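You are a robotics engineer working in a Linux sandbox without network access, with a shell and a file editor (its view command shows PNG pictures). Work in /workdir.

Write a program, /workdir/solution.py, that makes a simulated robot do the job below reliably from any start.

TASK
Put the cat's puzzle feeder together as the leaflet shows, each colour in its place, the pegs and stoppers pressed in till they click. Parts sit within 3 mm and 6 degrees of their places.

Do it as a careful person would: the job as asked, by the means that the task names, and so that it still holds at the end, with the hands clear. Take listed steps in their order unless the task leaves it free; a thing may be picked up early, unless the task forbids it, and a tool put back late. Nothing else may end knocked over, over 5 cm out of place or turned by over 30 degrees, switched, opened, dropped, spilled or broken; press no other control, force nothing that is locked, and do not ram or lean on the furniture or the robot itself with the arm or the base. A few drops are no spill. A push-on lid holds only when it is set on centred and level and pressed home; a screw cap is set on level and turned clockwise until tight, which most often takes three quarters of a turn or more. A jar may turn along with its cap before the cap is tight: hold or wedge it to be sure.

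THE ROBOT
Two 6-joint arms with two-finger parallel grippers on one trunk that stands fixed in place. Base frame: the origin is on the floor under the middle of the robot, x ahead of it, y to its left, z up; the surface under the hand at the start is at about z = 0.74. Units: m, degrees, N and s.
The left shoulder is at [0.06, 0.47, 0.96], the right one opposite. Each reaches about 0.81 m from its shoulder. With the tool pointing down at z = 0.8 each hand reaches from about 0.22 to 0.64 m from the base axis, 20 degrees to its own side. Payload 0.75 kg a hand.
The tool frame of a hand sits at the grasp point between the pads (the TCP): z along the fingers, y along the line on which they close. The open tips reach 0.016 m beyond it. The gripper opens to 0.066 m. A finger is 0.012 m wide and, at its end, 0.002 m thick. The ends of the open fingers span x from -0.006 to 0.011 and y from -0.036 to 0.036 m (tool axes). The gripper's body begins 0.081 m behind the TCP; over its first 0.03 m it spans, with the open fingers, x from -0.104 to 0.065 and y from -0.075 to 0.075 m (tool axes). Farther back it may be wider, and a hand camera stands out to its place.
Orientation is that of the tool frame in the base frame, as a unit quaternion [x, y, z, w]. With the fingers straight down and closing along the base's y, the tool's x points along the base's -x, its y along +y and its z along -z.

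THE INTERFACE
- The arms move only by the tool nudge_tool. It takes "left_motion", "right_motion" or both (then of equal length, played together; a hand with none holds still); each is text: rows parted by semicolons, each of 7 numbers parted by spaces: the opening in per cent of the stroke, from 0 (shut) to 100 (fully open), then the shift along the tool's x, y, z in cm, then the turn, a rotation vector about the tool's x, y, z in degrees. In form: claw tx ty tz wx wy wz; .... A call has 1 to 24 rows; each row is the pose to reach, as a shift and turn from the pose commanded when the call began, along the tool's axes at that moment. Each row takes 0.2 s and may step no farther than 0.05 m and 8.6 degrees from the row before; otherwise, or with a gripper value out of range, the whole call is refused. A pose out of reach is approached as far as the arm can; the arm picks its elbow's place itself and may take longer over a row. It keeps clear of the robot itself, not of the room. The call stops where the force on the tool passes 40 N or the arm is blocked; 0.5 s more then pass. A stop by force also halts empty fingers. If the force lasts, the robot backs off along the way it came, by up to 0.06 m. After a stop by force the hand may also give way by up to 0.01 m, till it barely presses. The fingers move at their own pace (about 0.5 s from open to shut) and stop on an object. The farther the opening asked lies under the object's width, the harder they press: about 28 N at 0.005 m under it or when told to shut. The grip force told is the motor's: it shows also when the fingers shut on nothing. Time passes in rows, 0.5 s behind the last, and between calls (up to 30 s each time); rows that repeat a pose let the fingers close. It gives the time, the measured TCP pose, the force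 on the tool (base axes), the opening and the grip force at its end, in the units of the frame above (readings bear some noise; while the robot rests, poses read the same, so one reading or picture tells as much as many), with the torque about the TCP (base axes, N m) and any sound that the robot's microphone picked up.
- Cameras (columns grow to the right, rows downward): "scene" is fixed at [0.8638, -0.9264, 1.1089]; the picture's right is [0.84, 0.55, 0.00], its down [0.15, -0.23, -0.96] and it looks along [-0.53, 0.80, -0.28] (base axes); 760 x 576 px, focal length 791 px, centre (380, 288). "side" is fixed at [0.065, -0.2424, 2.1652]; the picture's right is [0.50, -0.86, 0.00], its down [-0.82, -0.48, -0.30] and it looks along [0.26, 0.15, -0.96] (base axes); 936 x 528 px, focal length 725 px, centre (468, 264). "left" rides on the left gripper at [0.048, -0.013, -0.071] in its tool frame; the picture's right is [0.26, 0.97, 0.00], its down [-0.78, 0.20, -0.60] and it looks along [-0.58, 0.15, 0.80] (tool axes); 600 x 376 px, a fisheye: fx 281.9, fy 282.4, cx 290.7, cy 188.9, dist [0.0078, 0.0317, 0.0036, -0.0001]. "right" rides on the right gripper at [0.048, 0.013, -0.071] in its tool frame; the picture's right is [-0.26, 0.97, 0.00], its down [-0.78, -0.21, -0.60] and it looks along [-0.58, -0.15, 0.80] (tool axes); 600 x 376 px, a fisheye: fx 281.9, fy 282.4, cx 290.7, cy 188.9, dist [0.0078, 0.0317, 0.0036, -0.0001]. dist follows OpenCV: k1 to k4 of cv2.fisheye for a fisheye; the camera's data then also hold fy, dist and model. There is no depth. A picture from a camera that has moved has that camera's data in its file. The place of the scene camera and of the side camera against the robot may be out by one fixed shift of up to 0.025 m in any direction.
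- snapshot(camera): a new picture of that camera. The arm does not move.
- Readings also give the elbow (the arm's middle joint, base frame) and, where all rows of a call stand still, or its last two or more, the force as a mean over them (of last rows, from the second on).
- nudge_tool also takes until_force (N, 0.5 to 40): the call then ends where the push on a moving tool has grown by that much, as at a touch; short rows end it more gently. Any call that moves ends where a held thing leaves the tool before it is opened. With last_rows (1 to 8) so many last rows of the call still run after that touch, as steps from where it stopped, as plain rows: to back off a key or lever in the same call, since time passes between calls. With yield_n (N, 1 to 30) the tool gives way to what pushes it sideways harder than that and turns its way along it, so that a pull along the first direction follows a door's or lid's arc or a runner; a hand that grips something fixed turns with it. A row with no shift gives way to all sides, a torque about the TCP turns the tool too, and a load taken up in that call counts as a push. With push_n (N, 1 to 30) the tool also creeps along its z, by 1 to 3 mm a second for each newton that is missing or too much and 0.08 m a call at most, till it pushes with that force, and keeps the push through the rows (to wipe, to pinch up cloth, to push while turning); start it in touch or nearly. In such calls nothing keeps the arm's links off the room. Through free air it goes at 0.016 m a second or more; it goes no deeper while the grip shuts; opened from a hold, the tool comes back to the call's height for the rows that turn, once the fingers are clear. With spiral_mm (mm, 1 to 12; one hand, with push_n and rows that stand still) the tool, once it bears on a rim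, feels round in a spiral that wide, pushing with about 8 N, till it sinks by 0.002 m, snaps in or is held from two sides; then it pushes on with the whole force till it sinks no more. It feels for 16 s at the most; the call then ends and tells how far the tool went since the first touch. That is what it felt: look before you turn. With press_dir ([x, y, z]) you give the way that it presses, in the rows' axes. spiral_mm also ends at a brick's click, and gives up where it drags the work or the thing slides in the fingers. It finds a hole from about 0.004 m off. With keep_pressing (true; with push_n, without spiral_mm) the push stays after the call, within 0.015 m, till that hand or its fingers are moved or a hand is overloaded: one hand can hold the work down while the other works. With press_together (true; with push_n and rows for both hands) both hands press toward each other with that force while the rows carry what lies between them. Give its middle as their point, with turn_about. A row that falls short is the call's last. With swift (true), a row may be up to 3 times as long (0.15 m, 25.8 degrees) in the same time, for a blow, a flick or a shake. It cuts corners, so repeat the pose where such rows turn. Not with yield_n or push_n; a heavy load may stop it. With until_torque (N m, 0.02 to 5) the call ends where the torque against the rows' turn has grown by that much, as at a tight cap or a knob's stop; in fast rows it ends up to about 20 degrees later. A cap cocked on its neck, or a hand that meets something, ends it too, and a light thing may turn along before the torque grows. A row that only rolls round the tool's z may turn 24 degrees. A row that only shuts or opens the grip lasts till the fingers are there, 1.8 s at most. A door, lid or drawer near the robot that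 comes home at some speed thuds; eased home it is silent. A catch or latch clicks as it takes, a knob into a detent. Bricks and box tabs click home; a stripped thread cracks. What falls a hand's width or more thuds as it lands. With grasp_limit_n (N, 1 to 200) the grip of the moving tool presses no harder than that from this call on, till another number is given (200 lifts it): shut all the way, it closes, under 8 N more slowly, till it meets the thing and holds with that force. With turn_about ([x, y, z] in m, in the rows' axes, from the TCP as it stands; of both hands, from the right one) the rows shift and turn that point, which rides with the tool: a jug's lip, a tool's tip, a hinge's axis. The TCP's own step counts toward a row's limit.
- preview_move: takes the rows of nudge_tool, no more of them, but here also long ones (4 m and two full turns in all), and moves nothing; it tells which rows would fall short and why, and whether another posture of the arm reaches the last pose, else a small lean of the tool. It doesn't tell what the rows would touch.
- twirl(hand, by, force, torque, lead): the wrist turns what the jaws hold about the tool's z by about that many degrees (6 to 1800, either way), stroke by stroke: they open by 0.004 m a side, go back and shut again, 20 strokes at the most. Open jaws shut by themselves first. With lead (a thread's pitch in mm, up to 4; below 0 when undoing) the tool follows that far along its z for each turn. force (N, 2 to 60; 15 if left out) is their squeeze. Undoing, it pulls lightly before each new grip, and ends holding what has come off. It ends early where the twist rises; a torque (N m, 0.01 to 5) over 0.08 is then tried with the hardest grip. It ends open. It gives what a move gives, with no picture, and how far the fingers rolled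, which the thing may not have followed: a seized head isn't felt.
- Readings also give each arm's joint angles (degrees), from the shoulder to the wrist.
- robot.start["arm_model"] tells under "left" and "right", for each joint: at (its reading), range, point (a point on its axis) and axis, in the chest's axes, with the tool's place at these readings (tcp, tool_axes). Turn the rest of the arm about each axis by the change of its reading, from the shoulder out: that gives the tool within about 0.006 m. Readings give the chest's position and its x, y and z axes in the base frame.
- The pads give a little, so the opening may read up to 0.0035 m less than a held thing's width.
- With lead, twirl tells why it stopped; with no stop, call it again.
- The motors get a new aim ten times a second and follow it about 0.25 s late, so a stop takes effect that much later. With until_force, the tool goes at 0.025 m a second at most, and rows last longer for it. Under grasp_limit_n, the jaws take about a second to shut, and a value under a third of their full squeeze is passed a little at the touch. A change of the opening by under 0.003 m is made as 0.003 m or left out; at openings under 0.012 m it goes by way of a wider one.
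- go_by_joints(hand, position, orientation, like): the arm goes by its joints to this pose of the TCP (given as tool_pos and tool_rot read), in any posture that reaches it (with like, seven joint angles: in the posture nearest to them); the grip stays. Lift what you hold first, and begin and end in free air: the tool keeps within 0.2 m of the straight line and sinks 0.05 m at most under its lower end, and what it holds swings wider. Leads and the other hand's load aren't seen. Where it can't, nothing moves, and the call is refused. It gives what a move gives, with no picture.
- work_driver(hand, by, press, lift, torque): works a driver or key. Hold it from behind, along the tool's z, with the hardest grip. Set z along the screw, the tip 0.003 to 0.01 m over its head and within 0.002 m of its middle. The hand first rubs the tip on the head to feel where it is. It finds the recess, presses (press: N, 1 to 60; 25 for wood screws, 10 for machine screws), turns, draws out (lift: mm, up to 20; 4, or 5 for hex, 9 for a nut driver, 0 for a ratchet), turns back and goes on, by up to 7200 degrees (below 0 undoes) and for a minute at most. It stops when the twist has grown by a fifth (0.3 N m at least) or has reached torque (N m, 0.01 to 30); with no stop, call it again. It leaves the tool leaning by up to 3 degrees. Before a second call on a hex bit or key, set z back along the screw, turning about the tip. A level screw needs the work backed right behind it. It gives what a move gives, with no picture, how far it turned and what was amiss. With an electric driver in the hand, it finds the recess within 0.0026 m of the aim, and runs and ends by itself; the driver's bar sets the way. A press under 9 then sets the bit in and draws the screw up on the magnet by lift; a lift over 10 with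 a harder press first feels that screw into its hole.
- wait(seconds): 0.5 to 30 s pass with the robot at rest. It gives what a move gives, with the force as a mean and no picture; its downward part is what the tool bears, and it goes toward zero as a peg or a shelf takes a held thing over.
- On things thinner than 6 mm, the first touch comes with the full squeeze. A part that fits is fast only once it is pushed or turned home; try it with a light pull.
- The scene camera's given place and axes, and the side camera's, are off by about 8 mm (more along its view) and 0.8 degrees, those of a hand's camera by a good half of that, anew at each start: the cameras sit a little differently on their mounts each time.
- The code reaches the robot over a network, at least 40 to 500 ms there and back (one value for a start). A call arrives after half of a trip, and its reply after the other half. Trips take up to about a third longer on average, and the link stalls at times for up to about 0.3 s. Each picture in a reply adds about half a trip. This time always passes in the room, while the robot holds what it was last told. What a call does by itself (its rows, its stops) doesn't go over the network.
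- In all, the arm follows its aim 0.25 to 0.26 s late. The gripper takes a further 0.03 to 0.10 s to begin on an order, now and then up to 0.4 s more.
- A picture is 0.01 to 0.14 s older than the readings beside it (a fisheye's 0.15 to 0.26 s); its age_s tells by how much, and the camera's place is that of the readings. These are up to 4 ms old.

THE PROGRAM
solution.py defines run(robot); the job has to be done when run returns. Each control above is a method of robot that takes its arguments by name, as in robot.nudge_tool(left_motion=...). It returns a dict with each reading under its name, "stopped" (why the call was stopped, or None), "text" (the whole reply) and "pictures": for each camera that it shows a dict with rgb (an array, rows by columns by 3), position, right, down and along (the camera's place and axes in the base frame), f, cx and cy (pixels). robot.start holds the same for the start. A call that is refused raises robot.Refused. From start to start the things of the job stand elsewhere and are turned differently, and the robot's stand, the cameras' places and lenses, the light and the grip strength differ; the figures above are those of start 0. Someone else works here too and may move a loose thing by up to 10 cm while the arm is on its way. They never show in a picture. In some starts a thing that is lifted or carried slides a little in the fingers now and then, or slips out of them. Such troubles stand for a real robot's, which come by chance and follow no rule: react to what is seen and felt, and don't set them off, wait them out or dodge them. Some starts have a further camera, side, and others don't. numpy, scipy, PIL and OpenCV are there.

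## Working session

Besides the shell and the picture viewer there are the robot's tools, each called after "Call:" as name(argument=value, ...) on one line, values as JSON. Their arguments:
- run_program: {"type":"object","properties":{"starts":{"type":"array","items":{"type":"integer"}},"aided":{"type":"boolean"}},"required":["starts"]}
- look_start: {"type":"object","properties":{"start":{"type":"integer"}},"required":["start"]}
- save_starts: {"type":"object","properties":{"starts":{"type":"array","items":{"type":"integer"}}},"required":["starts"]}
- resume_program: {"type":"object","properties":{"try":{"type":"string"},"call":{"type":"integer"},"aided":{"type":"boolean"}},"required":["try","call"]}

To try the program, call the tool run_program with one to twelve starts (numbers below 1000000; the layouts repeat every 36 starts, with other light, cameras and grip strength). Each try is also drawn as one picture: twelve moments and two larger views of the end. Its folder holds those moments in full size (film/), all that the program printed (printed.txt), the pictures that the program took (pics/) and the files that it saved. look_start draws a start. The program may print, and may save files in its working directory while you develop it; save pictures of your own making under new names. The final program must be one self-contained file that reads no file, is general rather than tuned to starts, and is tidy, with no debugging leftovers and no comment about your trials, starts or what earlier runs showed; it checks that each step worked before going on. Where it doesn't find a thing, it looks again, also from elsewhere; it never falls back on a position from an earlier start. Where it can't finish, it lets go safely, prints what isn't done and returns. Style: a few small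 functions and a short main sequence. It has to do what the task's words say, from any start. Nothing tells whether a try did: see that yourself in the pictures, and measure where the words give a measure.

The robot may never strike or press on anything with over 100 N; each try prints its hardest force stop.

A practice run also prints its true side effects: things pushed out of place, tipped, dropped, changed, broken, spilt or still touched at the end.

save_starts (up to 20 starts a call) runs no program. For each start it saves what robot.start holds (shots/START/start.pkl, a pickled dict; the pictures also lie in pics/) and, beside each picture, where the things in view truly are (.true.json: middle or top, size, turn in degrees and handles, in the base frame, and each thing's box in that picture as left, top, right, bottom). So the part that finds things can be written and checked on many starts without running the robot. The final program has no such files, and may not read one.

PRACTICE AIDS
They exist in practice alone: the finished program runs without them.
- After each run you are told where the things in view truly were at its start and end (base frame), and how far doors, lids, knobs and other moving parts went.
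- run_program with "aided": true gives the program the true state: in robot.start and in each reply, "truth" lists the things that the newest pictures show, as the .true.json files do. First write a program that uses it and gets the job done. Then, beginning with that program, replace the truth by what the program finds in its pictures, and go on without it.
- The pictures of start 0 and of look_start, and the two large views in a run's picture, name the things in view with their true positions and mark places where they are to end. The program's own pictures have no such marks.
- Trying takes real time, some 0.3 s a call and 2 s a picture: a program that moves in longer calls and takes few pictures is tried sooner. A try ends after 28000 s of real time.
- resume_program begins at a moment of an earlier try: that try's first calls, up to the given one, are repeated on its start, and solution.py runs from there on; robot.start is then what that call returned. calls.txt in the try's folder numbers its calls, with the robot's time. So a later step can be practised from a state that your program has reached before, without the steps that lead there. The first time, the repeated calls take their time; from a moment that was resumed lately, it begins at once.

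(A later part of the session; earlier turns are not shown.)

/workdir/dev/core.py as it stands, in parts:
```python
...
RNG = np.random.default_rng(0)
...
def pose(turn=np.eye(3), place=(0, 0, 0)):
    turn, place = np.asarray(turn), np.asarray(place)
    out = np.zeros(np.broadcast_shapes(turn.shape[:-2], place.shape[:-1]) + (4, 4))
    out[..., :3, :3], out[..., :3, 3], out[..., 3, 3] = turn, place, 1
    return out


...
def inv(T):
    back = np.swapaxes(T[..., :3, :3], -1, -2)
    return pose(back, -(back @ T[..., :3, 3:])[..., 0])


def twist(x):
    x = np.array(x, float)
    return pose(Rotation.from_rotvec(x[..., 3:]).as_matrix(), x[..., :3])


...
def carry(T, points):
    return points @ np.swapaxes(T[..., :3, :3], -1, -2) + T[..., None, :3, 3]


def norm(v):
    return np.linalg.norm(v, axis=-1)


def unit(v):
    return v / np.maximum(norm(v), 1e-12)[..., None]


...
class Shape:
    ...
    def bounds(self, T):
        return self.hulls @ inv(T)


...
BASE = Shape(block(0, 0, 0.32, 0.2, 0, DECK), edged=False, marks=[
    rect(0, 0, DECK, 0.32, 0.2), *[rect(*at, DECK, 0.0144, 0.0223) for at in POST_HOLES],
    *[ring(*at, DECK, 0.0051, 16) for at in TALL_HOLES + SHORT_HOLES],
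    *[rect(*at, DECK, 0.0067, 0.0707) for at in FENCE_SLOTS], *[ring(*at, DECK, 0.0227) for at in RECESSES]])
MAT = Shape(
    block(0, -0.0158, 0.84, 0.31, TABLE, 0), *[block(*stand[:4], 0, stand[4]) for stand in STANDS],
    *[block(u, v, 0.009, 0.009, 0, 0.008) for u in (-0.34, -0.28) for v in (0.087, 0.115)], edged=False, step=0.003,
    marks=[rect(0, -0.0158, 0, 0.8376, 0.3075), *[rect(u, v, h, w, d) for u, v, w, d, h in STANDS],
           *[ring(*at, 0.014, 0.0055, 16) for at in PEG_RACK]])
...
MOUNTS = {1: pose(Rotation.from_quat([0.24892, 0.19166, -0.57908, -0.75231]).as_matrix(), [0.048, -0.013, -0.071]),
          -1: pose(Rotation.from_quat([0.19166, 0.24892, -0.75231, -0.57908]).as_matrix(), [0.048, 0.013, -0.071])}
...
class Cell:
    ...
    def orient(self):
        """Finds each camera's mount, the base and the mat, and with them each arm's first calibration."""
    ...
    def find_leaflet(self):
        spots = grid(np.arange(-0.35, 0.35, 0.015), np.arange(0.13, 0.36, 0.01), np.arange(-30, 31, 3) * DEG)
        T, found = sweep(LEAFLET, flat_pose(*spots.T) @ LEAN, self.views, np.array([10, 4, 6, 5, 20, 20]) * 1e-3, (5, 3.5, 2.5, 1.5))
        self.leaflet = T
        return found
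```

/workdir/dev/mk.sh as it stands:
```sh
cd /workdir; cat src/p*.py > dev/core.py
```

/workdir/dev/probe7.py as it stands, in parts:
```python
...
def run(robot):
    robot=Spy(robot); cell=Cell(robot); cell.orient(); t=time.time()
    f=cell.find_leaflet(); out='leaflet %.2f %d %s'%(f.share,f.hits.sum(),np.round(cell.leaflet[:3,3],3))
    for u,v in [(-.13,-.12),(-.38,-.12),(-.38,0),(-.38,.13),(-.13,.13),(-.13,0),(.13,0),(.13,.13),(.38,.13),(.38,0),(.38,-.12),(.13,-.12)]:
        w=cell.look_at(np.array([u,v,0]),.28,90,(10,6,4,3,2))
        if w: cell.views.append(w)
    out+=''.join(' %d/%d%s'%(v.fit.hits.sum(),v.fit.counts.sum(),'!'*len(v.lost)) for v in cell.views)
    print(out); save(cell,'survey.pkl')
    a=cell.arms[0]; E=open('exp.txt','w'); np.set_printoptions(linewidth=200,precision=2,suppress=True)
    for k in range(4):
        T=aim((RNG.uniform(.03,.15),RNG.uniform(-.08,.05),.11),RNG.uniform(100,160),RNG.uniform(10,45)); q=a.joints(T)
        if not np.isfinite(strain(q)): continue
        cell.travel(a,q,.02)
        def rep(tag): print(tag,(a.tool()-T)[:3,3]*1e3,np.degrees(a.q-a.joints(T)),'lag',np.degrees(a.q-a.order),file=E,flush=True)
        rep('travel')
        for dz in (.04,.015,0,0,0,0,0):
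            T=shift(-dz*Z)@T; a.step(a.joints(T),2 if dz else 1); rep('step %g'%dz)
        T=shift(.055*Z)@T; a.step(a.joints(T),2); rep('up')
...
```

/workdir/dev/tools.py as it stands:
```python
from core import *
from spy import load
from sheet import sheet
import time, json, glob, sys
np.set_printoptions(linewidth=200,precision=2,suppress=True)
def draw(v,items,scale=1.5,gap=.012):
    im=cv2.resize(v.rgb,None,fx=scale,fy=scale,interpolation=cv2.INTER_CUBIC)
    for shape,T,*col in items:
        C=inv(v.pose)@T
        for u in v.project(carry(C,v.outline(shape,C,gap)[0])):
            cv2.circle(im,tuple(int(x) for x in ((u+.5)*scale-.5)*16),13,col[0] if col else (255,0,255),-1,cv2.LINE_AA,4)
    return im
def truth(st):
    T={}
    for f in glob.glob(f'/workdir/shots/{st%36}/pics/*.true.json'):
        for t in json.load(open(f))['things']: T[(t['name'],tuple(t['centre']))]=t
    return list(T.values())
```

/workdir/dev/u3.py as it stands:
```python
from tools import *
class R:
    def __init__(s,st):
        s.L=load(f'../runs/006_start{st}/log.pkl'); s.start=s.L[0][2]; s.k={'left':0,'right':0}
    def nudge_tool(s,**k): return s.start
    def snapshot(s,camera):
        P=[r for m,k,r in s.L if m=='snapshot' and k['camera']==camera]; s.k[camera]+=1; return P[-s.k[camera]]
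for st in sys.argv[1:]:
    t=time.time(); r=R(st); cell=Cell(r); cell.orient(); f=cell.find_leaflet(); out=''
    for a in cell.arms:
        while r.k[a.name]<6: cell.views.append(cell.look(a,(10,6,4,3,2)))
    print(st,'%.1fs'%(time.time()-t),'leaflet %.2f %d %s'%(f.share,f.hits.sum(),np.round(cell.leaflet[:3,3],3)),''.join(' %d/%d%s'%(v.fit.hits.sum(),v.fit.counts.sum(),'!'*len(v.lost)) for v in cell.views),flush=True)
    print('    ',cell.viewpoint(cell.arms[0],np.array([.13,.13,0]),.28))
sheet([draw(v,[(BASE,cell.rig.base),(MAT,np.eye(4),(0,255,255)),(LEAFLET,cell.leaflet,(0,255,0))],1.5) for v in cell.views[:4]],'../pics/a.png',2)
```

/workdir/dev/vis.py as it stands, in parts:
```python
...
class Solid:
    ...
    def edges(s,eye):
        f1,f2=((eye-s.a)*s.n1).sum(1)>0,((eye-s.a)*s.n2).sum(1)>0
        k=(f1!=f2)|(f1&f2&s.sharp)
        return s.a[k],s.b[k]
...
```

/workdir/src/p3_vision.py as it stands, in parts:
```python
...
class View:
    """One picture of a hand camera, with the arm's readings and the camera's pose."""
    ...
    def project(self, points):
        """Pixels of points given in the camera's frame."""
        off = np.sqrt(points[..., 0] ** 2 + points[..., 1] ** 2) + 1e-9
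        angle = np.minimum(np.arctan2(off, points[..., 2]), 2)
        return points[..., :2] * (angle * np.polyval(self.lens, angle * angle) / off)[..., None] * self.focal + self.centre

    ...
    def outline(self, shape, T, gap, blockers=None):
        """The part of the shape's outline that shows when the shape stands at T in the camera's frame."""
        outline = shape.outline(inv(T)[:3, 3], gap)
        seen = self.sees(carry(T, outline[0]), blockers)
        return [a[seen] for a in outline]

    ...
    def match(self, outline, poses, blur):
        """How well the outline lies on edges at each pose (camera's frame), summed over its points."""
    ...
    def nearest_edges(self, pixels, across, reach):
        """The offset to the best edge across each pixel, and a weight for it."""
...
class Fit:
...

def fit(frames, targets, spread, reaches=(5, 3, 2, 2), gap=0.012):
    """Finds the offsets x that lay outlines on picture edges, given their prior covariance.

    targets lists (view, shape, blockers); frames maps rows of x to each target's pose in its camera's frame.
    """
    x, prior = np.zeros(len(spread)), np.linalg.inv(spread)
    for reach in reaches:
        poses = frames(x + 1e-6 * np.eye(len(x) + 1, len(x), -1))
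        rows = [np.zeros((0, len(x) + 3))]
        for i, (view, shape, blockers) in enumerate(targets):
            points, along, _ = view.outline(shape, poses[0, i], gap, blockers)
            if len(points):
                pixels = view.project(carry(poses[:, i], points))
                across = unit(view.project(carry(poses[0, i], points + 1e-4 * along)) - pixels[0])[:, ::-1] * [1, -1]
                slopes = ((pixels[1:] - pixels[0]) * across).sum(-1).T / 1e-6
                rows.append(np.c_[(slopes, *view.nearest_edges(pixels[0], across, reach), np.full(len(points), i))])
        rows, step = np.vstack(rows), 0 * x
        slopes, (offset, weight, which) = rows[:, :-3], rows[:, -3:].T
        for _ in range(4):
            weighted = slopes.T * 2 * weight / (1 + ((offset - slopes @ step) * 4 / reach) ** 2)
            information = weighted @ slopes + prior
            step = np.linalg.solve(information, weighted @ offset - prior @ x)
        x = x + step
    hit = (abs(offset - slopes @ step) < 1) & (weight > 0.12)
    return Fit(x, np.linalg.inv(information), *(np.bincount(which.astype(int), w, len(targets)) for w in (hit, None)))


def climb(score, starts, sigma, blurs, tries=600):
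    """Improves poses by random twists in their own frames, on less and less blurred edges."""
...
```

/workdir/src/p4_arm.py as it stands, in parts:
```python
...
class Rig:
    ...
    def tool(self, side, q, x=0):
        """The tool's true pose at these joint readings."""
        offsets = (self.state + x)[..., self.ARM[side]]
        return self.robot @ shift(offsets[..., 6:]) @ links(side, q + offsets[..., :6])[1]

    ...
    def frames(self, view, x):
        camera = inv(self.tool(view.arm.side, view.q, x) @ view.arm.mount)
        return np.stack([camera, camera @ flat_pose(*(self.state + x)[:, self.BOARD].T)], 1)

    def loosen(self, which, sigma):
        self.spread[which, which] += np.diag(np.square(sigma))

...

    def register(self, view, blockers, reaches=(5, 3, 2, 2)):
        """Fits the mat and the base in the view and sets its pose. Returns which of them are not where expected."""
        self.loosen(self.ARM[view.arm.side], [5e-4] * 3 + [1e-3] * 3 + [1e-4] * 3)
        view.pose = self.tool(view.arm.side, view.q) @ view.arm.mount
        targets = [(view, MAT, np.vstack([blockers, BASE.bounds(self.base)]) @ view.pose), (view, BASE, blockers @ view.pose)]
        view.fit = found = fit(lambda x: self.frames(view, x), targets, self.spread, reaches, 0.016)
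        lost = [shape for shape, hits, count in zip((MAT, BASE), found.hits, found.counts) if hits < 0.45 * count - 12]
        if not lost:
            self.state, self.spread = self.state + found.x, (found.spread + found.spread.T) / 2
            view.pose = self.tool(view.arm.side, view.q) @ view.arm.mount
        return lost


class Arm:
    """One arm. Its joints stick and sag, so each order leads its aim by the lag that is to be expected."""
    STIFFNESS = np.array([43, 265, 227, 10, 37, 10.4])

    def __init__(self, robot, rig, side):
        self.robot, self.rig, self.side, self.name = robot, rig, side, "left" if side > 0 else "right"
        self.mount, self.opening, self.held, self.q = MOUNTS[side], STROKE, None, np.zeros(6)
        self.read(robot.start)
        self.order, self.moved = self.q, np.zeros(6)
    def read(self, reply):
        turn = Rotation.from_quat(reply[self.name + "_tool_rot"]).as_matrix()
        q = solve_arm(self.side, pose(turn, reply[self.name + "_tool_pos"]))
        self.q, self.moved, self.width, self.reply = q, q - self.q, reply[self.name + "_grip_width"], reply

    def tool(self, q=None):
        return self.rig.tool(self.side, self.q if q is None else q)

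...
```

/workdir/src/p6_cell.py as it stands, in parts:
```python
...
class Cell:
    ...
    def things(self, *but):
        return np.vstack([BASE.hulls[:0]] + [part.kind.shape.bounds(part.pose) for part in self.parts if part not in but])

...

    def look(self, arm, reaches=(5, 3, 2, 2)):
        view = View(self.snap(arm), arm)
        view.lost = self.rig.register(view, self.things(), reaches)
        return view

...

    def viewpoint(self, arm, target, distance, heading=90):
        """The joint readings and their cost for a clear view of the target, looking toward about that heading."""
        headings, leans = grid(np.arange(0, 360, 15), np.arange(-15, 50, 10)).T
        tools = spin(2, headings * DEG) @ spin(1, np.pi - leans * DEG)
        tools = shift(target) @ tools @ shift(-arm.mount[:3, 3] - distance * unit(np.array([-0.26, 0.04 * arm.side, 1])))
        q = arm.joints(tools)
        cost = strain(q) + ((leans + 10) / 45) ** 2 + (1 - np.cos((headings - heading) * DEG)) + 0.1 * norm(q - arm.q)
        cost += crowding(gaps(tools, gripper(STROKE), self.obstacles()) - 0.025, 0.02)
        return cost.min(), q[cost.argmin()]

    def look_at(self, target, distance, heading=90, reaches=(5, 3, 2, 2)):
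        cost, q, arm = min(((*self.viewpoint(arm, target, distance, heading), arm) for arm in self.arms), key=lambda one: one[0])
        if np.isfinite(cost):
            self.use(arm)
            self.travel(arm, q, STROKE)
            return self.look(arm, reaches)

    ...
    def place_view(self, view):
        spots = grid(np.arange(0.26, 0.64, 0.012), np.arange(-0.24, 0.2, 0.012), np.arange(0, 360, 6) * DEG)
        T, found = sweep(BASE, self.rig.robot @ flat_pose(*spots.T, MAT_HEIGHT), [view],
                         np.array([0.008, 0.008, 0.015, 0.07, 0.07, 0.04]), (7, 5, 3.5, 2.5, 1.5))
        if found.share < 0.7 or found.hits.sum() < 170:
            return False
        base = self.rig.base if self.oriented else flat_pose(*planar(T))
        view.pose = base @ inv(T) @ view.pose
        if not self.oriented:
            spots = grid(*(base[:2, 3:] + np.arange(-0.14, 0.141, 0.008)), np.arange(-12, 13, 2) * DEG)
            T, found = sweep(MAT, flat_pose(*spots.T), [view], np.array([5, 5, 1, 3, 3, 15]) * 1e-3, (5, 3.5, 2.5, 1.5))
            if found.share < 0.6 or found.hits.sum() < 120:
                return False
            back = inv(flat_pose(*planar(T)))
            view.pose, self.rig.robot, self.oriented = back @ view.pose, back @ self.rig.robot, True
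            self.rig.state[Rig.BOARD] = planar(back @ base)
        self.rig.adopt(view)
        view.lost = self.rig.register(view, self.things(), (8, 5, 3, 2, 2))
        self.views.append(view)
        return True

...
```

View /workdir/pics/a.png

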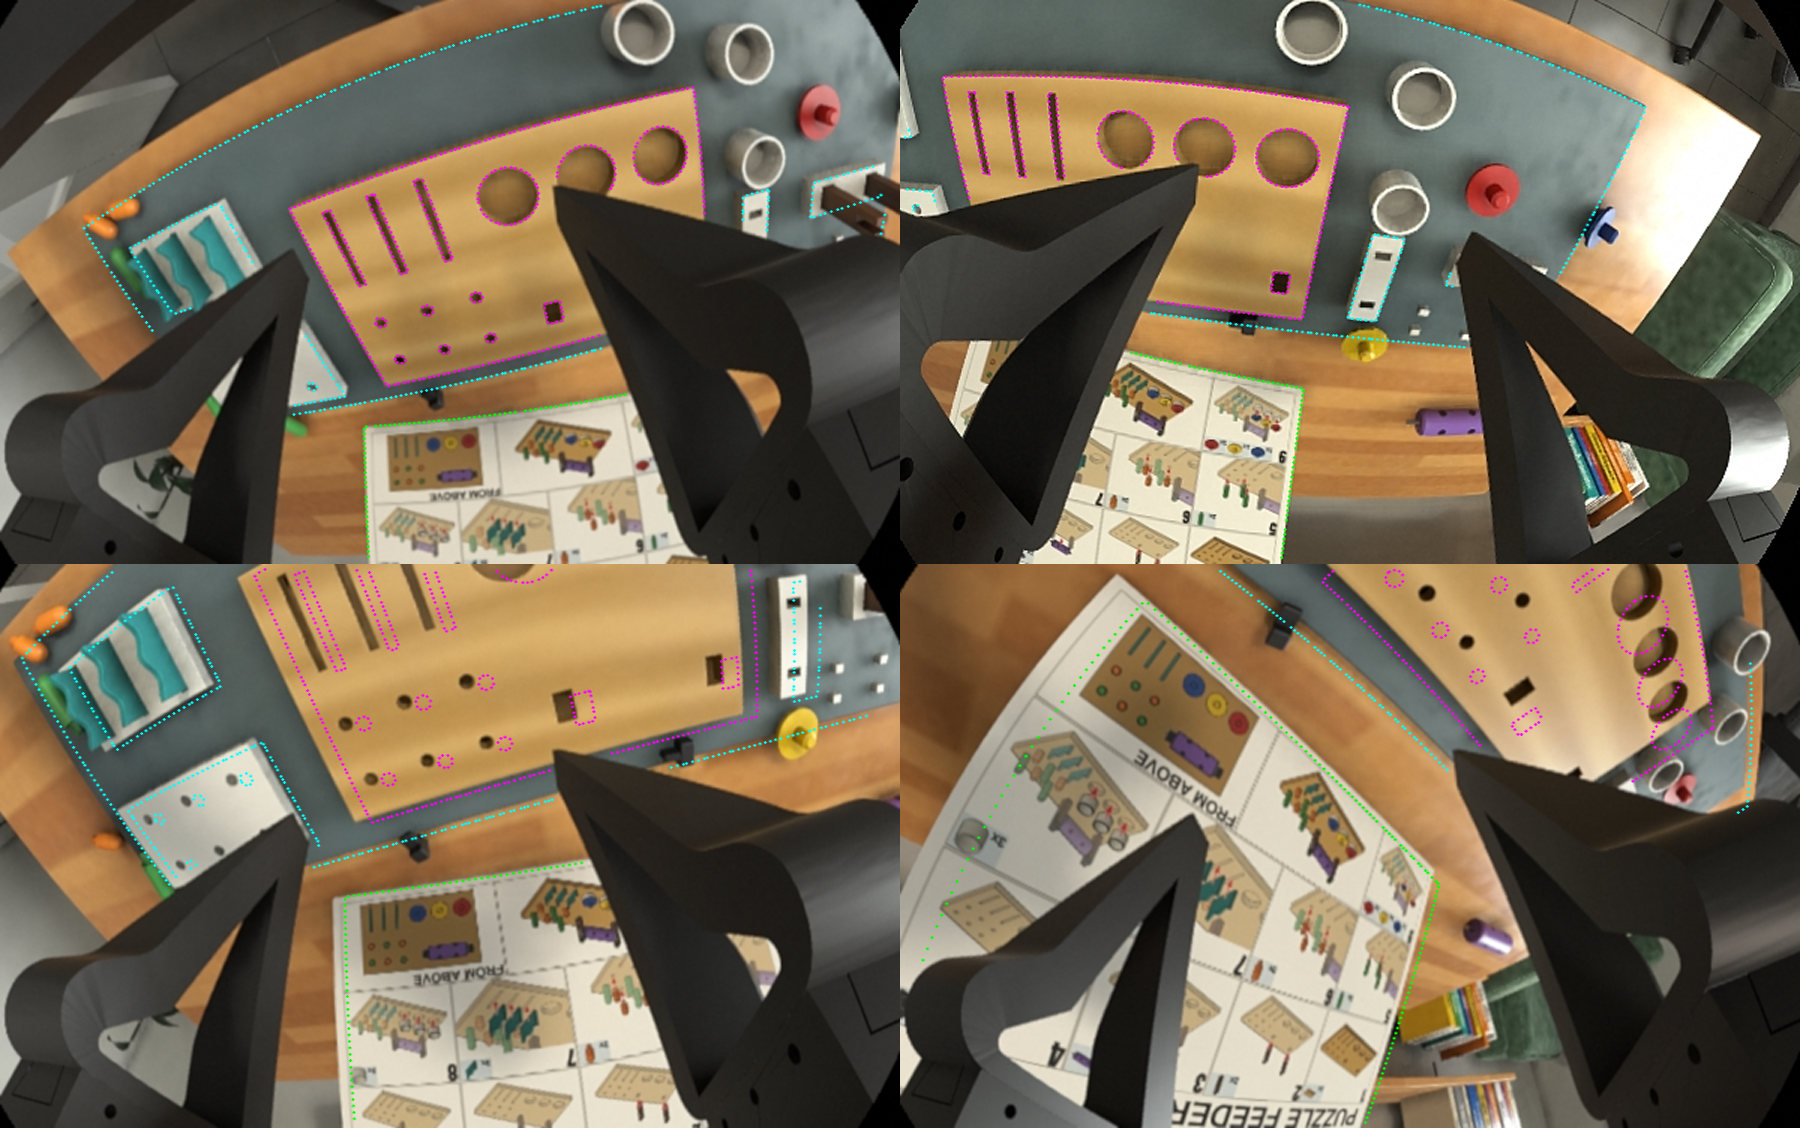

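```bash
cd /workdir; python - <<'E'
import re
p='src/p3_vision.py'; s=open(p).read()
a=s.index('def fit(frames'); 
s=s[:a]+'''def climb(frames, targets, spread, blurs, tries=400):
    """A random search for the offsets, on less and less blurred edges."""
    best, root = np.zeros((1, len(spread))), np.linalg.cholesky(spread)
    for k, blur in enumerate(blurs):
        x = best[RNG.integers(len(best), size=tries)] + 0.65 ** k * RNG.normal(size=(tries, len(root))) @ root.T
        x[:len(best)] = best
        poses = frames(x)
        score = sum(view.match(view.outline(shape, poses[0, i], 0.03, blockers), poses[:, i], blur)
                    for i, (view, shape, blockers) in enumerate(targets))
        best = x[np.argsort(-score)[:6]]
    return best[0]


def fit(frames, targets, spread, blurs=(), reaches=(5, 3, 2, 2), gap=0.012):
    """Finds the offsets x that lay outlines on picture edges, given their prior covariance.

    targets lists (view, shape, blockers); frames maps rows of x to each target's pose in its camera's frame.
    """
    x, prior = climb(frames, targets, spread, blurs), np.linalg.inv(spread)
    for reach in reaches:
        poses = frames(x + 1e-6 * np.eye(len(x) + 1, len(x), -1))
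        rows = [np.zeros((0, len(x) + 3))]
        for i, (view, shape, blockers) in enumerate(targets):
            points, along, _ = view.outline(shape, poses[0, i], gap, blockers)
            if len(points):
                pixels = view.project(carry(poses[:, i], points))
                across = unit(view.project(carry(poses[0, i], points + 1e-4 * along)) - pixels[0])[:, ::-1] * [1, -1]
                slopes = ((pixels[1:] - pixels[0]) * across).sum(-1).T / 1e-6
                rows.append(np.c_[(slopes, *view.nearest_edges(pixels[0], across, reach), np.full(len(points), i))])
        rows, step = np.vstack(rows), 0 * x
        slopes, (offset, weight, which) = rows[:, :-3], rows[:, -3:].T
        for _ in range(4):
            weighted = slopes.T * 2 * weight / (1 + ((offset - slopes @ step) * 4 / reach) ** 2)
            information = weighted @ slopes + prior
            step = np.linalg.solve(information, weighted @ offset - prior @ x)
        x = x + step
    hit = (abs(offset - slopes @ step) < 1) & (weight > 0.12)
    return Fit(x, np.linalg.inv(information), *(np.bincount(which.astype(int), w, len(targets)) for w in (hit, None)))


def fit_pose(shape, T, views, sigma, blockers=lambda view: None, **options):
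    """Refines the pose of a shape in several views; sigma is the prior spread of a twist in its own frame."""
    cameras = np.array([inv(view.pose) for view in views])
    found = fit(lambda x: cameras @ (T @ twist(x))[:, None], [(view, shape, blockers(view)) for view in views],
                np.diag(np.square(sigma)), **options)
    return T @ twist(found.x), found


def sweep(shape, poses, views, sigma, blurs, keep=6):
    """Tries a shape that shows from above at many poses, and refines the best few that differ."""
    score, found = 0, []
    for camera, view in ((inv(view.pose), view) for view in views):
        score += view.match(shape.outline(inv(camera @ poses[len(poses) // 2])[:3, 3], 0.06), camera @ poses, blurs[0])
    poses = poses[np.argsort(-score)[:2000]]
    while len(found) < keep and len(poses):
        found.append(fit_pose(shape, poses[0], views, sigma, blurs=blurs, reaches=(6, 4, 3, 2)))
        poses = poses[norm(carry(poses, shape.corners) - carry(poses[0], shape.corners)).max(1) > 0.03]
    return max(found, key=lambda one: one[1].hits.sum() * one[1].share)


def find_mount(pictures, arm):
    """Where the camera sits on the hand, from the open fingers in its pictures."""
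    views = [View(picture, arm, False) for picture in pictures]
    for view in views:
        view.pose = np.eye(4)
    T, found = fit_pose(OpenFingers, inv(MOUNTS[arm.side]), views, np.array([4, 4, 5, 4, 4, 4]) * 1e-3,
                        blurs=(4, 4, 2.5, 2.5, 1.5, 1), reaches=(6, 4, 3, 2))
    return inv(T), found.share


'''
open(p,'w').write(s)
p='src/p4_arm.py'; s=open(p).read()
a=s.index('    def register('); b=s.index('class Arm')
s=s[:a]+'''    def register(self, view, blockers):
        """Fits the mat and the base in the view and sets its pose. Returns which of them are not where expected."""
        self.loosen(self.ARM[view.arm.side], [5e-4] * 3 + [1e-3] * 3 + [1e-4] * 3)
        view.pose = self.tool(view.arm.side, view.q) @ view.arm.mount
        targets = [(view, MAT, np.vstack([blockers, BASE.bounds(self.base)]) @ view.pose), (view, BASE, blockers @ view.pose)]
        found = fit(lambda x: self.frames(view, x), targets, self.spread, gap=0.016)
        for widen in (4, 16):
            if found.share < 0.8:
                again = fit(lambda x: self.frames(view, x), targets, self.spread * widen, (7, 5, 3.5, 2.5, 1.5), gap=0.016)
                found = again if again.share > found.share + 0.05 else found
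        view.fit = found
        lost = [shape for shape, hits, count in zip((MAT, BASE), found.hits, found.counts) if hits < 0.45 * count - 12]
        if not lost:
            self.state, self.spread = self.state + found.x, (found.spread + found.spread.T) / 2
            view.pose = self.tool(view.arm.side, view.q) @ view.arm.mount
        return lost


'''+s[b:]
open(p,'w').write(s)
p='src/p6_cell.py'; s=open(p).read()
s=s.replace("def look(self, arm, reaches=(5, 3, 2, 2)):","def look(self, arm):").replace("self.rig.register(view, self.things(), reaches)","self.rig.register(view, self.things())")
s=s.replace(", heading=90, reaches=(5, 3, 2, 2)):",", heading=90):").replace("self.look(arm, reaches)","self.look(arm)").replace("self.things(), (8, 5, 3, 2, 2))","self.things())")
s=s.replace("np.array([0.008, 0.008, 0.015, 0.07, 0.07, 0.04])","np.array([0.01, 0.01, 0.015, 0.08, 0.08, 0.05])")
open(p,'w').write(s)
E
sed -i 's/cell.look(a,(10,6,4,3,2))/cell.look(a)/; /viewpoint/d' dev/u3.py; sed -i 's/,\.28,90,(10,6,4,3,2))/,.28,90)/' dev/probe7.py
sh dev/mk.sh; cd dev; export OMP_NUM_THREADS=1 OPENBLAS_NUM_THREADS=1; python u3.py 36 37 41 51 52 56 58 66 39 71 60 64
```

```text
36 2.8s leaflet 0.92 129 [ 0.15  0.21 -0.01]  536/551 430/462 457/473 168/188 171/193 326/341 437/462 271/324 174/217 45/69 133/182 157/195
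37 2.3s leaflet 0.97 149 [ 0.03  0.22 -0.01]  497/512 484/489 497/515 193/201 156/166 277/285 369/378 437/456 240/248 86/93 206/231 210/230
41 2.1s leaflet 0.97 144 [-0.05  0.2  -0.01]  466/488 395/419 552/571 285/294 225/234 357/368 420/438 385/421 245/246 80/80 129/141 164/174
51 2.2s leaflet 0.96 137 [ 0.    0.21 -0.  ]  420/458 402/447 512/538 326/331 272/281 287/305 316/326 399/456 302/323 173/195 164/193 170/198
52 2.5s leaflet 0.93 142 [-0.03  0.2  -0.01]  528/557 477/484 492/510 192/196 187/195 342/351 452/473 318/345 251/254 78/95 144/174 165/191
56 2.4s leaflet 0.94 137 [0.   0.22 0.  ]  552/573 293/317 486/505 161/164 119/130 362/379 530/537 193/212 121/129 1/1 69/82 68/78
58 2.3s leaflet 0.97 143 [-0.09  0.18 -0.01]  495/536 356/386 582/600 251/265 230/243 385/405 420/437 339/382 194/221 71/89 120/163 147/167
66 2.2s leaflet 0.97 153 [-0.01  0.18 -0.  ]  449/469 427/438 584/602 346/356 261/285 297/311 314/325 490/513 353/359 212/235 174/186 210/221
39 2.5s leaflet 0.97 149 [ 0.01  0.21 -0.01]  509/567 438/481 425/445 255/257 145/154 228/244 313/343 340/375 214/230 116/128 169/207 205/265
71 2.6s leaflet 0.96 133 [-0.08  0.21 -0.01]  432/458 507/570 332/410 214/236 187/201 213/227 271/286 438/483 265/275 186/239 195/261 278/327
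60 2.4s leaflet 0.97 146 [ 0.02  0.21 -0.01]  543/571 432/439 515/537 210/220 197/213 363/365 428/459 292/310 176/194 59/66 111/140 156/174
64 2.6s leaflet 0.76 112 [0.07 0.15 0.02]  501/552 338/382 388/419 219/237 202/230 300/308 423/446 228/291 146/182 61/69 99/146 117/135
```

View /workdir/pics/a.png

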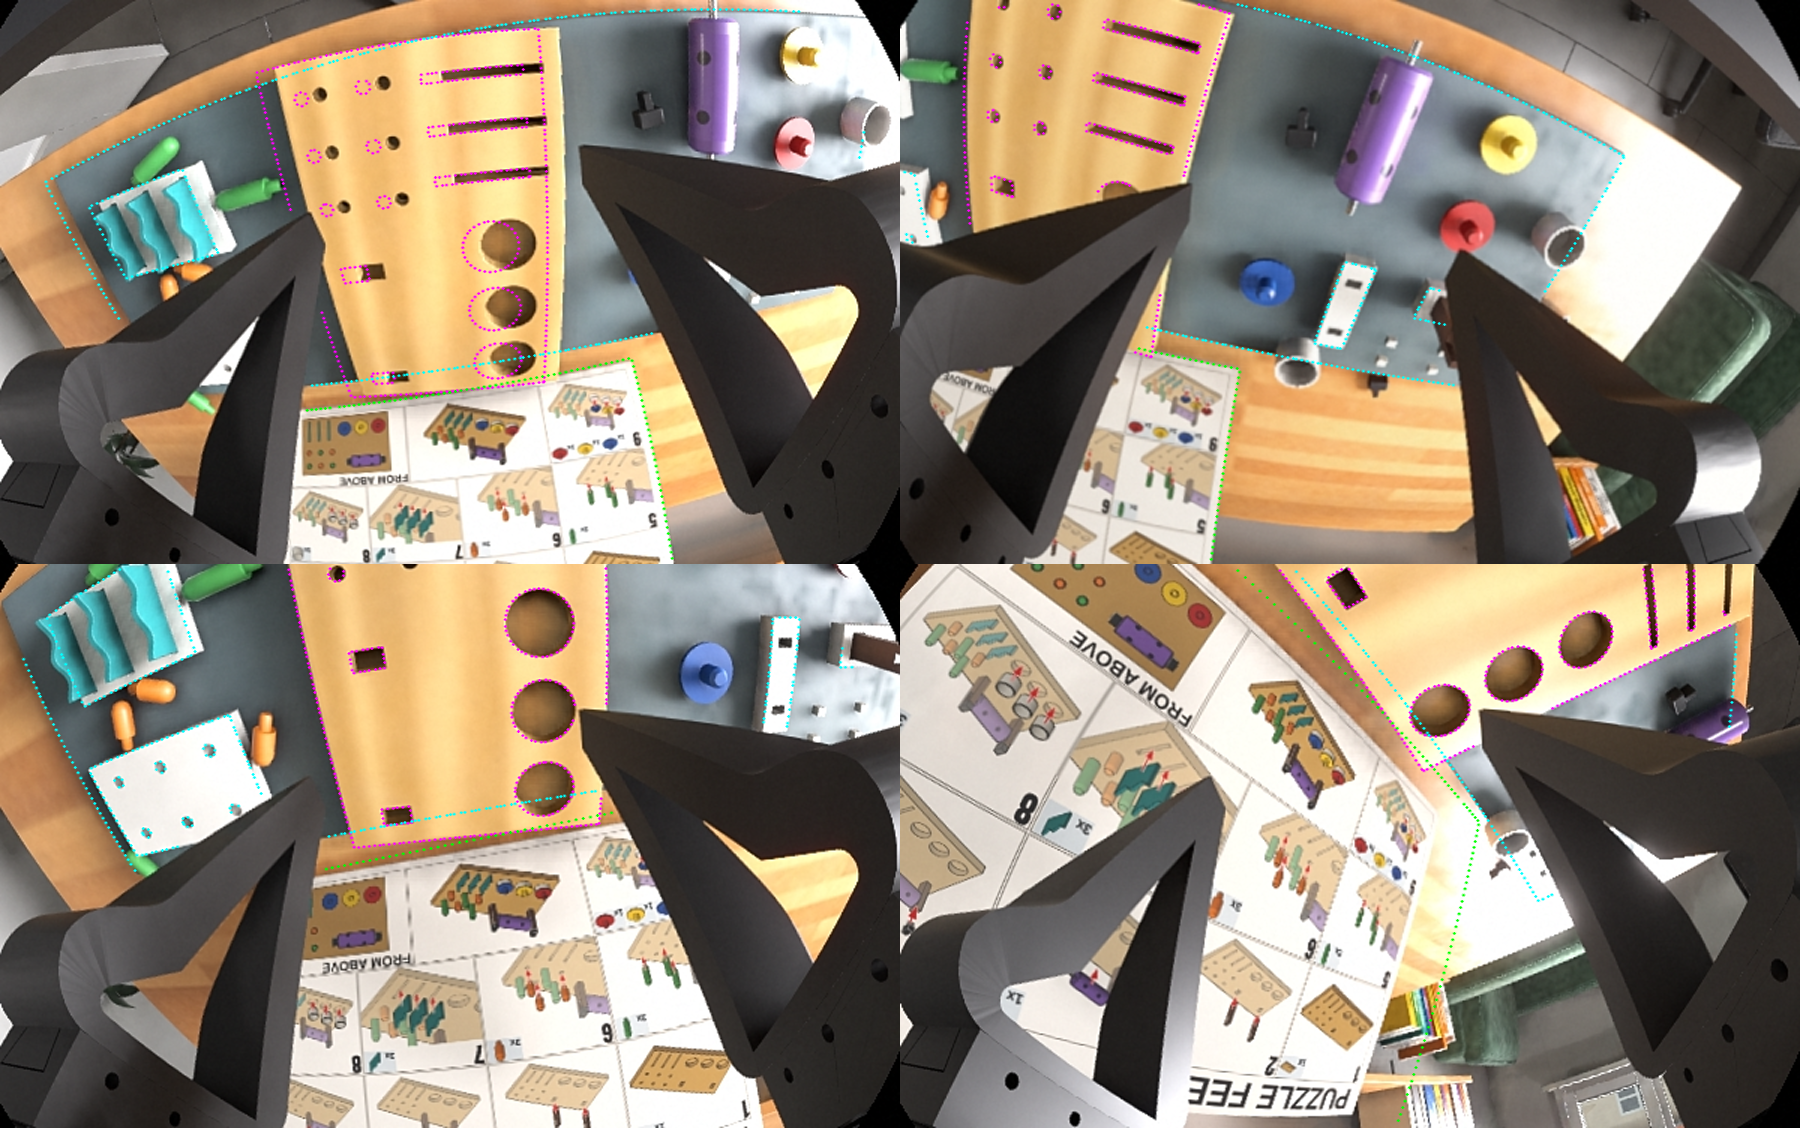

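```bash
cd /workdir; python - <<'E'
p='src/p4_arm.py'; s=open(p).read()
s=s.replace('''        for widen in (4, 16):
            if found.share < 0.8:
                again = fit(lambda x: self.frames(view, x), targets, self.spread * widen, (7, 5, 3.5, 2.5, 1.5), gap=0.016)
                found = again if again.share > found.share + 0.05 else found
''','''        for doubt in (0, 1, 4):
            if (found.hits < 0.75 * found.counts - 5).any():
                spread = 4 * self.spread + doubt * np.diag(np.square([0.005] * 20 + [0.01]))
                again = fit(lambda x: self.frames(view, x), targets, spread, (7, 5, 3.5, 2.5, 1.5), gap=0.016)
                found = again if again.share > found.share + 0.03 else found
''')
open(p,'w').write(s)
p='dev/u3.py'; s=open(p).read()
s=s.replace("cell.orient(); f=cell.find_leaflet(); out=''","cell.orient(); out=''").replace("    print(st,","    for v in cell.views: v.lost=cell.rig.register(v,cell.things())\n    f=cell.find_leaflet()\n    print(st,")
open(p,'w').write(s)
E
sh dev/mk.sh; cd dev; export OMP_NUM_THREADS=1 OPENBLAS_NUM_THREADS=1; python u3.py 36 58 39 71 60 64; cd ..; cat src/p*.py dev/probe7.py > solution.py
```

```text
36 3.9s leaflet 0.86 665 [ 0.15  0.2  -0.01]  529/548 434/462 455/471 186/192 179/193 329/343 441/463 273/325 188/219 46/70 146/189 164/197
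58 3.7s leaflet 0.89 624 [-0.09  0.18 -0.01]  470/536 361/388 583/601 252/265 227/241 384/405 421/436 345/381 193/220 71/88 120/163 145/166
39 3.3s leaflet 0.92 639 [ 0.01  0.21 -0.01]  520/568 438/480 423/444 256/257 144/155 234/245 308/345 340/377 216/230 115/128 165/208 203/265
71 3.8s leaflet 0.92 735 [-0.09  0.2  -0.01]  413/450 509/571 362/412 220/240 187/199 215/226 272/286 441/486 263/277 188/240 195/260 282/327
60 3.7s leaflet 0.94 689 [ 0.03  0.21 -0.01]  547/573 426/440 511/537 215/221 190/212 362/365 430/456 294/309 180/197 55/66 107/141 159/175
64 4.0s leaflet 0.78 616 [ 0.07  0.18 -0.01]  511/550 305/379 388/421 222/236 204/229 302/309 425/445 236/293 155/184 61/70 105/146 113/137
```

Call:
run_program(starts=[72,73,75,100,80,96])

```text
start 72: the program ran to its end; ended at 97 s after 67 calls; force stops 0; side effects: none; picture: runs/007_start72/film.png
truly, at the start (base frame, m): puzzle feeder base middle [0.445, -0.056, 0.763], turned -89.0 degrees; wavy fence middle [0.365, -0.302, 0.771], turned -89.0 degrees; wavy fence middle [0.365, -0.348, 0.771], turned -89.0 degrees; wavy fence middle [0.366, -0.394, 0.771], turned -89.0 degrees; treat well middle [0.472, 0.359, 0.767], turned -180.0 degrees; treat well middle [0.293, 0.17, 0.767], turned -148.0 degrees; treat well middle [0.298, 0.313, 0.767], turned -101.0 degrees; knob cover middle [0.568, 0.159, 0.766], turned 62.0 degrees; knob cover middle [0.388, 0.236, 0.766], turned 161.0 degrees; knob cover middle [0.591, 0.343, 0.761], turned -99.0 degrees; forked post middle [0.464, 0.309, 0.794], turned -89.0 degrees; forked post middle [0.465, 0.249, 0.794], turned -89.0 degrees; treat drum middle [0.574, 0.247, 0.771], turned 170.0 degrees; tall peg middle [0.484, -0.464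, 0.761], turned -92.0 degrees; short peg middle [0.367, -0.573, 0.749], turned 75.0 degrees; tall peg middle [0.293, -0.287, 0.761], turned 58.0 degrees
truly, at the end (base frame, m): puzzle feeder base middle [0.445, -0.056, 0.763], turned -89.0 degrees; wavy fence middle [0.365, -0.302, 0.771], turned -89.0 degrees; wavy fence middle [0.365, -0.348, 0.771], turned -89.0 degrees; wavy fence middle [0.366, -0.394, 0.771], turned -89.0 degrees; treat well middle [0.472, 0.359, 0.767], turned -180.0 degrees; treat well middle [0.293, 0.17, 0.767], turned -148.0 degrees; treat well middle [0.298, 0.313, 0.767], turned -101.0 degrees; knob cover middle [0.568, 0.159, 0.766], turned 62.0 degrees; knob cover middle [0.388, 0.236, 0.766], turned 161.0 degrees; knob cover middle [0.591, 0.343, 0.761], turned -99.0 degrees; forked post middle [0.464, 0.309, 0.794], turned -89.0 degrees; forked post middle [0.465, 0.249, 0.794], turned -89.0 degrees; treat drum middle [0.574, 0.247, 0.771], turned 170.0 degrees; tall peg middle [0.484, -0.464, 0.761], turned -92.0 degrees; short peg middle [0.367, -0.573, 0.749], turned 75.0 degrees; tall peg middle [0.293, -0.287, 0.761], turned 58.0 degrees
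leaflet 0.95 132 [ 0.154  0.208 -0.014] 588/620 435/465 471/493 188/215 206/233 73/102 270/295 415/441 529/545 332/340 172/178 297/301 344/357 542/559

start 73: the program ran to its end; ended at 88 s after 67 calls; force stops 0; side effects: none; picture: runs/007_start73/film.png
truly, at the start (base frame, m): puzzle feeder base middle [0.429, -0.02, 0.763], turned 80.0 degrees; wavy fence middle [0.364, -0.257, 0.771], turned -91.0 degrees; wavy fence middle [0.364, -0.303, 0.771], turned -91.0 degrees; wavy fence middle [0.363, -0.349, 0.771], turned -91.0 degrees; treat well middle [0.393, 0.385, 0.767], turned 74.0 degrees; treat well middle [0.315, 0.28, 0.767], turned 135.0 degrees; treat well middle [0.491, 0.242, 0.767], turned -162.0 degrees; knob cover middle [0.425, 0.315, 0.766], turned -158.0 degrees; knob cover middle [0.361, 0.209, 0.766], turned 1.0 degrees; knob cover middle [0.536, 0.358, 0.766], turned 169.0 degrees; forked post middle [0.484, 0.35, 0.794], turned -91.0 degrees; forked post middle [0.483, 0.29, 0.794], turned -91.0 degrees; treat drum middle [0.657, 0.319, 0.759], turned 86.0 degrees; tall peg middle [0.353, -0.22, 0.761], turned 99.0 degrees; short peg middle [0.43, -0.222, 0.761], turned 60.0 degrees; tall peg middle [0.6, -0.232, 0.757], turned -30.0 degrees
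truly, at the end (base frame, m): puzzle feeder base middle [0.429, -0.02, 0.763], turned 80.0 degrees; wavy fence middle [0.364, -0.257, 0.771], turned -91.0 degrees; wavy fence middle [0.364, -0.303, 0.771], turned -91.0 degrees; wavy fence middle [0.363, -0.349, 0.771], turned -91.0 degrees; treat well middle [0.393, 0.385, 0.767], turned 74.0 degrees; treat well middle [0.315, 0.28, 0.767], turned 135.0 degrees; treat well middle [0.491, 0.242, 0.767], turned -162.0 degrees; knob cover middle [0.425, 0.315, 0.766], turned -158.0 degrees; knob cover middle [0.361, 0.209, 0.766], turned 1.0 degrees; knob cover middle [0.536, 0.358, 0.766], turned 169.0 degrees; forked post middle [0.484, 0.35, 0.794], turned -91.0 degrees; forked post middle [0.483, 0.29, 0.794], turned -91.0 degrees; treat drum middle [0.657, 0.319, 0.759], turned 86.0 degrees; tall peg middle [0.353, -0.22, 0.761], turned 99.0 degrees; short peg middle [0.43, -0.222, 0.761], turned 60.0 degrees; tall peg middle [0.6, -0.232, 0.757], turned -30.0 degrees
leaflet 0.98 199 [ 0.029  0.218 -0.007] 524/589 486/507 443/454 178/213 206/256 87/97 281/295 418/455 487/542 252/283 143/167 283/311 317/338 476/528

start 75: the program ran to its end; ended at 96 s after 67 calls; force stops 0; side effects: none; picture: runs/007_start75/film.png
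truly, at the start (base frame, m): puzzle feeder base middle [0.456, 0.028, 0.763], turned -89.0 degrees; wavy fence middle [0.373, -0.217, 0.771], turned -89.0 degrees; wavy fence middle [0.374, -0.263, 0.771], turned -89.0 degrees; wavy fence middle [0.374, -0.309, 0.771], turned -89.0 degrees; treat well middle [0.483, 0.458, 0.764], turned 7.0 degrees; treat well middle [0.323, 0.322, 0.767], turned -89.0 degrees; treat well middle [0.323, 0.242, 0.767], turned -89.0 degrees; knob cover middle [0.404, 0.42, 0.766], turned -16.0 degrees; knob cover middle [0.385, 0.32, 0.766], turned -4.0 degrees; knob cover middle [0.31, 0.4, 0.766], turned 14.0 degrees; forked post middle [0.477, 0.394, 0.794], turned -89.0 degrees; forked post middle [0.478, 0.334, 0.794], turned -89.0 degrees; treat drum middle [0.552, 0.339, 0.777], turned -89.0 degrees; tall peg middle [0.302, -0.311, 0.761], turned 155.0 degrees; short peg middle [0.473, -0.165, 0.761], turned 128.0 degrees; tall peg middle [0.518, -0.175, 0.761], turned -85.0 degrees
truly, at the end (base frame, m): puzzle feeder base middle [0.456, 0.028, 0.763], turned -89.0 degrees; wavy fence middle [0.373, -0.217, 0.771], turned -89.0 degrees; wavy fence middle [0.374, -0.263, 0.771], turned -89.0 degrees; wavy fence middle [0.374, -0.309, 0.771], turned -89.0 degrees; treat well middle [0.483, 0.458, 0.764], turned 7.0 degrees; treat well middle [0.323, 0.322, 0.767], turned -89.0 degrees; treat well middle [0.323, 0.242, 0.767], turned -89.0 degrees; knob cover middle [0.404, 0.42, 0.766], turned -16.0 degrees; knob cover middle [0.385, 0.32, 0.766], turned -4.0 degrees; knob cover middle [0.31, 0.4, 0.766], turned 14.0 degrees; forked post middle [0.477, 0.394, 0.794], turned -89.0 degrees; forked post middle [0.478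, 0.334, 0.794], turned -89.0 degrees; treat drum middle [0.552, 0.339, 0.777], turned -89.0 degrees; tall peg middle [0.302, -0.311, 0.761], turned 155.0 degrees; short peg middle [0.473, -0.165, 0.761], turned 128.0 degrees; tall peg middle [0.518, -0.175, 0.761], turned -85.0 degrees
leaflet 0.98 243 [ 0.009  0.213 -0.007] 517/543 467/487 469/485 195/231 201/223 99/103 276/298 406/428 462/479 325/329 148/174 255/278 340/350 532/552

start 100: the program ran to its end; ended at 88 s after 67 calls; force stops 0; side effects: none; picture: runs/007_start100/film.png
truly, at the start (base frame, m): puzzle feeder base middle [0.44, -0.109, 0.763], turned 175.0 degrees; wavy fence middle [0.363, -0.313, 0.771], turned -91.0 degrees; wavy fence middle [0.362, -0.359, 0.771], turned -91.0 degrees; wavy fence middle [0.362, -0.405, 0.771], turned -91.0 degrees; treat well middle [0.385, 0.315, 0.767], turned 22.0 degrees; treat well middle [0.477, 0.363, 0.762], turned 31.0 degrees; treat well middle [0.582, 0.122, 0.767], turned 16.0 degrees; knob cover middle [0.401, 0.226, 0.766], turned -91.0 degrees; knob cover middle [0.323, 0.229, 0.766], turned -124.0 degrees; knob cover middle [0.499, 0.075, 0.766], turned -28.0 degrees; forked post middle [0.482, 0.295, 0.794], turned -91.0 degrees; forked post middle [0.481, 0.235, 0.794], turned -91.0 degrees; treat drum middle [0.344, 0.127, 0.771], turned 177.0 degrees; tall peg middle [0.361, -0.257, 0.761], turned 0.0 degrees; short peg middle [0.487, -0.268, 0.761], turned 62.0 degrees; tall peg middle [0.306, -0.338, 0.761], turned 17.0 degrees
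truly, at the end (base frame, m): puzzle feeder base middle [0.44, -0.109, 0.763], turned 175.0 degrees; wavy fence middle [0.363, -0.313, 0.771], turned -91.0 degrees; wavy fence middle [0.362, -0.359, 0.771], turned -91.0 degrees; wavy fence middle [0.362, -0.405, 0.771], turned -91.0 degrees; treat well middle [0.385, 0.315, 0.767], turned 22.0 degrees; treat well middle [0.477, 0.363, 0.762], turned 31.0 degrees; treat well middle [0.582, 0.122, 0.767], turned 16.0 degrees; knob cover middle [0.401, 0.226, 0.766], turned -91.0 degrees; knob cover middle [0.323, 0.229, 0.766], turned -124.0 degrees; knob cover middle [0.499, 0.075, 0.766], turned -28.0 degrees; forked post middle [0.482, 0.295, 0.794], turned -91.0 degrees; forked post middle [0.481, 0.235, 0.794], turned -91.0 degrees; treat drum middle [0.344, 0.127, 0.771], turned 177.0 degrees; tall peg middle [0.361, -0.257, 0.761], turned 0.0 degrees; short peg middle [0.487, -0.268, 0.761], turned 62.0 degrees; tall peg middle [0.306, -0.338, 0.761], turned 17.0 degrees
leaflet 0.77 117 [ 0.071  0.179 -0.006] 603/631 330/435 364/427 167/179 156/194 83/91 225/271 271/365 427/461 292/336 180/186 283/294 330/338 512/535

start 80: the program ran to its end; ended at 97 s after 67 calls; force stops 0; side effects: none; picture: runs/007_start80/film.png
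truly, at the start (base frame, m): puzzle feeder base middle [0.502, 0.008, 0.763], turned -90.0 degrees; wavy fence middle [0.415, -0.235, 0.771], turned -90.0 degrees; wavy fence middle [0.414, -0.281, 0.771], turned -90.0 degrees; wavy fence middle [0.414, -0.327, 0.771], turned -90.0 degrees; treat well middle [0.378, 0.421, 0.767], turned -168.0 degrees; treat well middle [0.374, 0.304, 0.767], turned -90.0 degrees; treat well middle [0.613, 0.423, 0.767], turned 51.0 degrees; knob cover middle [0.452, 0.444, 0.76], turned -58.0 degrees; knob cover middle [0.352, 0.171, 0.766], turned -89.0 degrees; knob cover middle [0.533, 0.444, 0.76], turned -19.0 degrees; forked post middle [0.53, 0.373, 0.794], turned -90.0 degrees; forked post middle [0.529, 0.313, 0.794], turned -90.0 degrees; treat drum middle [0.653, 0.324, 0.769], turned 27.0 degrees; tall peg middle [0.63, -0.287, 0.761], turned 6.0 degrees; short peg middle [0.629, -0.202, 0.761], turned -6.0 degrees; tall peg middle [0.374, -0.122, 0.761], turned -14.0 degrees
truly, at the end (base frame, m): puzzle feeder base middle [0.502, 0.008, 0.763], turned -90.0 degrees; wavy fence middle [0.415, -0.235, 0.771], turned -90.0 degrees; wavy fence middle [0.414, -0.281, 0.771], turned -90.0 degrees; wavy fence middle [0.414, -0.327, 0.771], turned -90.0 degrees; treat well middle [0.378, 0.421, 0.767], turned -168.0 degrees; treat well middle [0.374, 0.304, 0.767], turned -90.0 degrees; treat well middle [0.613, 0.423, 0.767], turned 51.0 degrees; knob cover middle [0.452, 0.444, 0.76], turned -58.0 degrees; knob cover middle [0.352, 0.171, 0.766], turned -89.0 degrees; knob cover middle [0.533, 0.444, 0.76], turned -19.0 degrees; forked post middle [0.53, 0.373, 0.794], turned -90.0 degrees; forked post middle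 [0.529, 0.313, 0.794], turned -90.0 degrees; treat drum middle [0.653, 0.324, 0.769], turned 27.0 degrees; tall peg middle [0.63, -0.287, 0.761], turned 6.0 degrees; short peg middle [0.629, -0.202, 0.761], turned -6.0 degrees; tall peg middle [0.374, -0.122, 0.761], turned -14.0 degrees
leaflet 0.98 220 [-0.002  0.206 -0.007] 463/509 396/435 454/489 154/205 178/241 73/99 262/287 395/436 531/550 314/330 152/170 305/320 373/387 563/595

start 96: the program ran to its end; ended at 90 s after 67 calls; force stops 0; side effects: none; picture: runs/007_start96/film.png
truly, at the start (base frame, m): puzzle feeder base middle [0.455, -0.06, 0.763], turned -90.0 degrees; wavy fence middle [0.37, -0.304, 0.771], turned -90.0 degrees; wavy fence middle [0.37, -0.35, 0.771], turned -90.0 degrees; wavy fence middle [0.37, -0.396, 0.771], turned -90.0 degrees; treat well middle [0.337, 0.148, 0.767], turned -12.0 degrees; treat well middle [0.424, 0.156, 0.767], turned 58.0 degrees; treat well middle [0.308, 0.066, 0.767], turned 76.0 degrees; knob cover middle [0.4, 0.235, 0.766], turned -90.0 degrees; knob cover middle [0.593, 0.172, 0.766], turned -88.0 degrees; knob cover middle [0.411, 0.374, 0.761], turned 10.0 degrees; forked post middle [0.48, 0.305, 0.794], turned -90.0 degrees; forked post middle [0.48, 0.245, 0.794], turned -90.0 degrees; treat drum middle [0.735, 0.337, 0.759], turned 93.0 degrees; tall peg middle [0.353, -0.437, 0.761], turned 97.0 degrees; short peg middle [0.492, -0.512, 0.749], turned -25.0 degrees; tall peg middle [0.605, -0.378, 0.758], turned 27.0 degrees
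truly, at the end (base frame, m): puzzle feeder base middle [0.455, -0.06, 0.763], turned -90.0 degrees; wavy fence middle [0.37, -0.304, 0.771], turned -90.0 degrees; wavy fence middle [0.37, -0.35, 0.771], turned -90.0 degrees; wavy fence middle [0.37, -0.396, 0.771], turned -90.0 degrees; treat well middle [0.337, 0.148, 0.767], turned -12.0 degrees; treat well middle [0.424, 0.156, 0.767], turned 58.0 degrees; treat well middle [0.308, 0.066, 0.767], turned 76.0 degrees; knob cover middle [0.4, 0.235, 0.766], turned -90.0 degrees; knob cover middle [0.593, 0.172, 0.766], turned -88.0 degrees; knob cover middle [0.411, 0.374, 0.761], turned 10.0 degrees; forked post middle [0.48, 0.305, 0.794], turned -90.0 degrees; forked post middle [0.48, 0.245, 0.794], turned -90.0 degrees; treat drum middle [0.735, 0.337, 0.759], turned 93.0 degrees; tall peg middle [0.353, -0.437, 0.761], turned 97.0 degrees; short peg middle [0.492, -0.512, 0.749], turned -25.0 degrees; tall peg middle [0.605, -0.378, 0.758], turned 27.0 degrees
leaflet 0.97 195 [ 0.025  0.213 -0.006] 516/581 361/386 424/456 218/256 176/200 95/110 282/313 361/408 423/481 296/329 159/175 253/285 307/358 464/559
```

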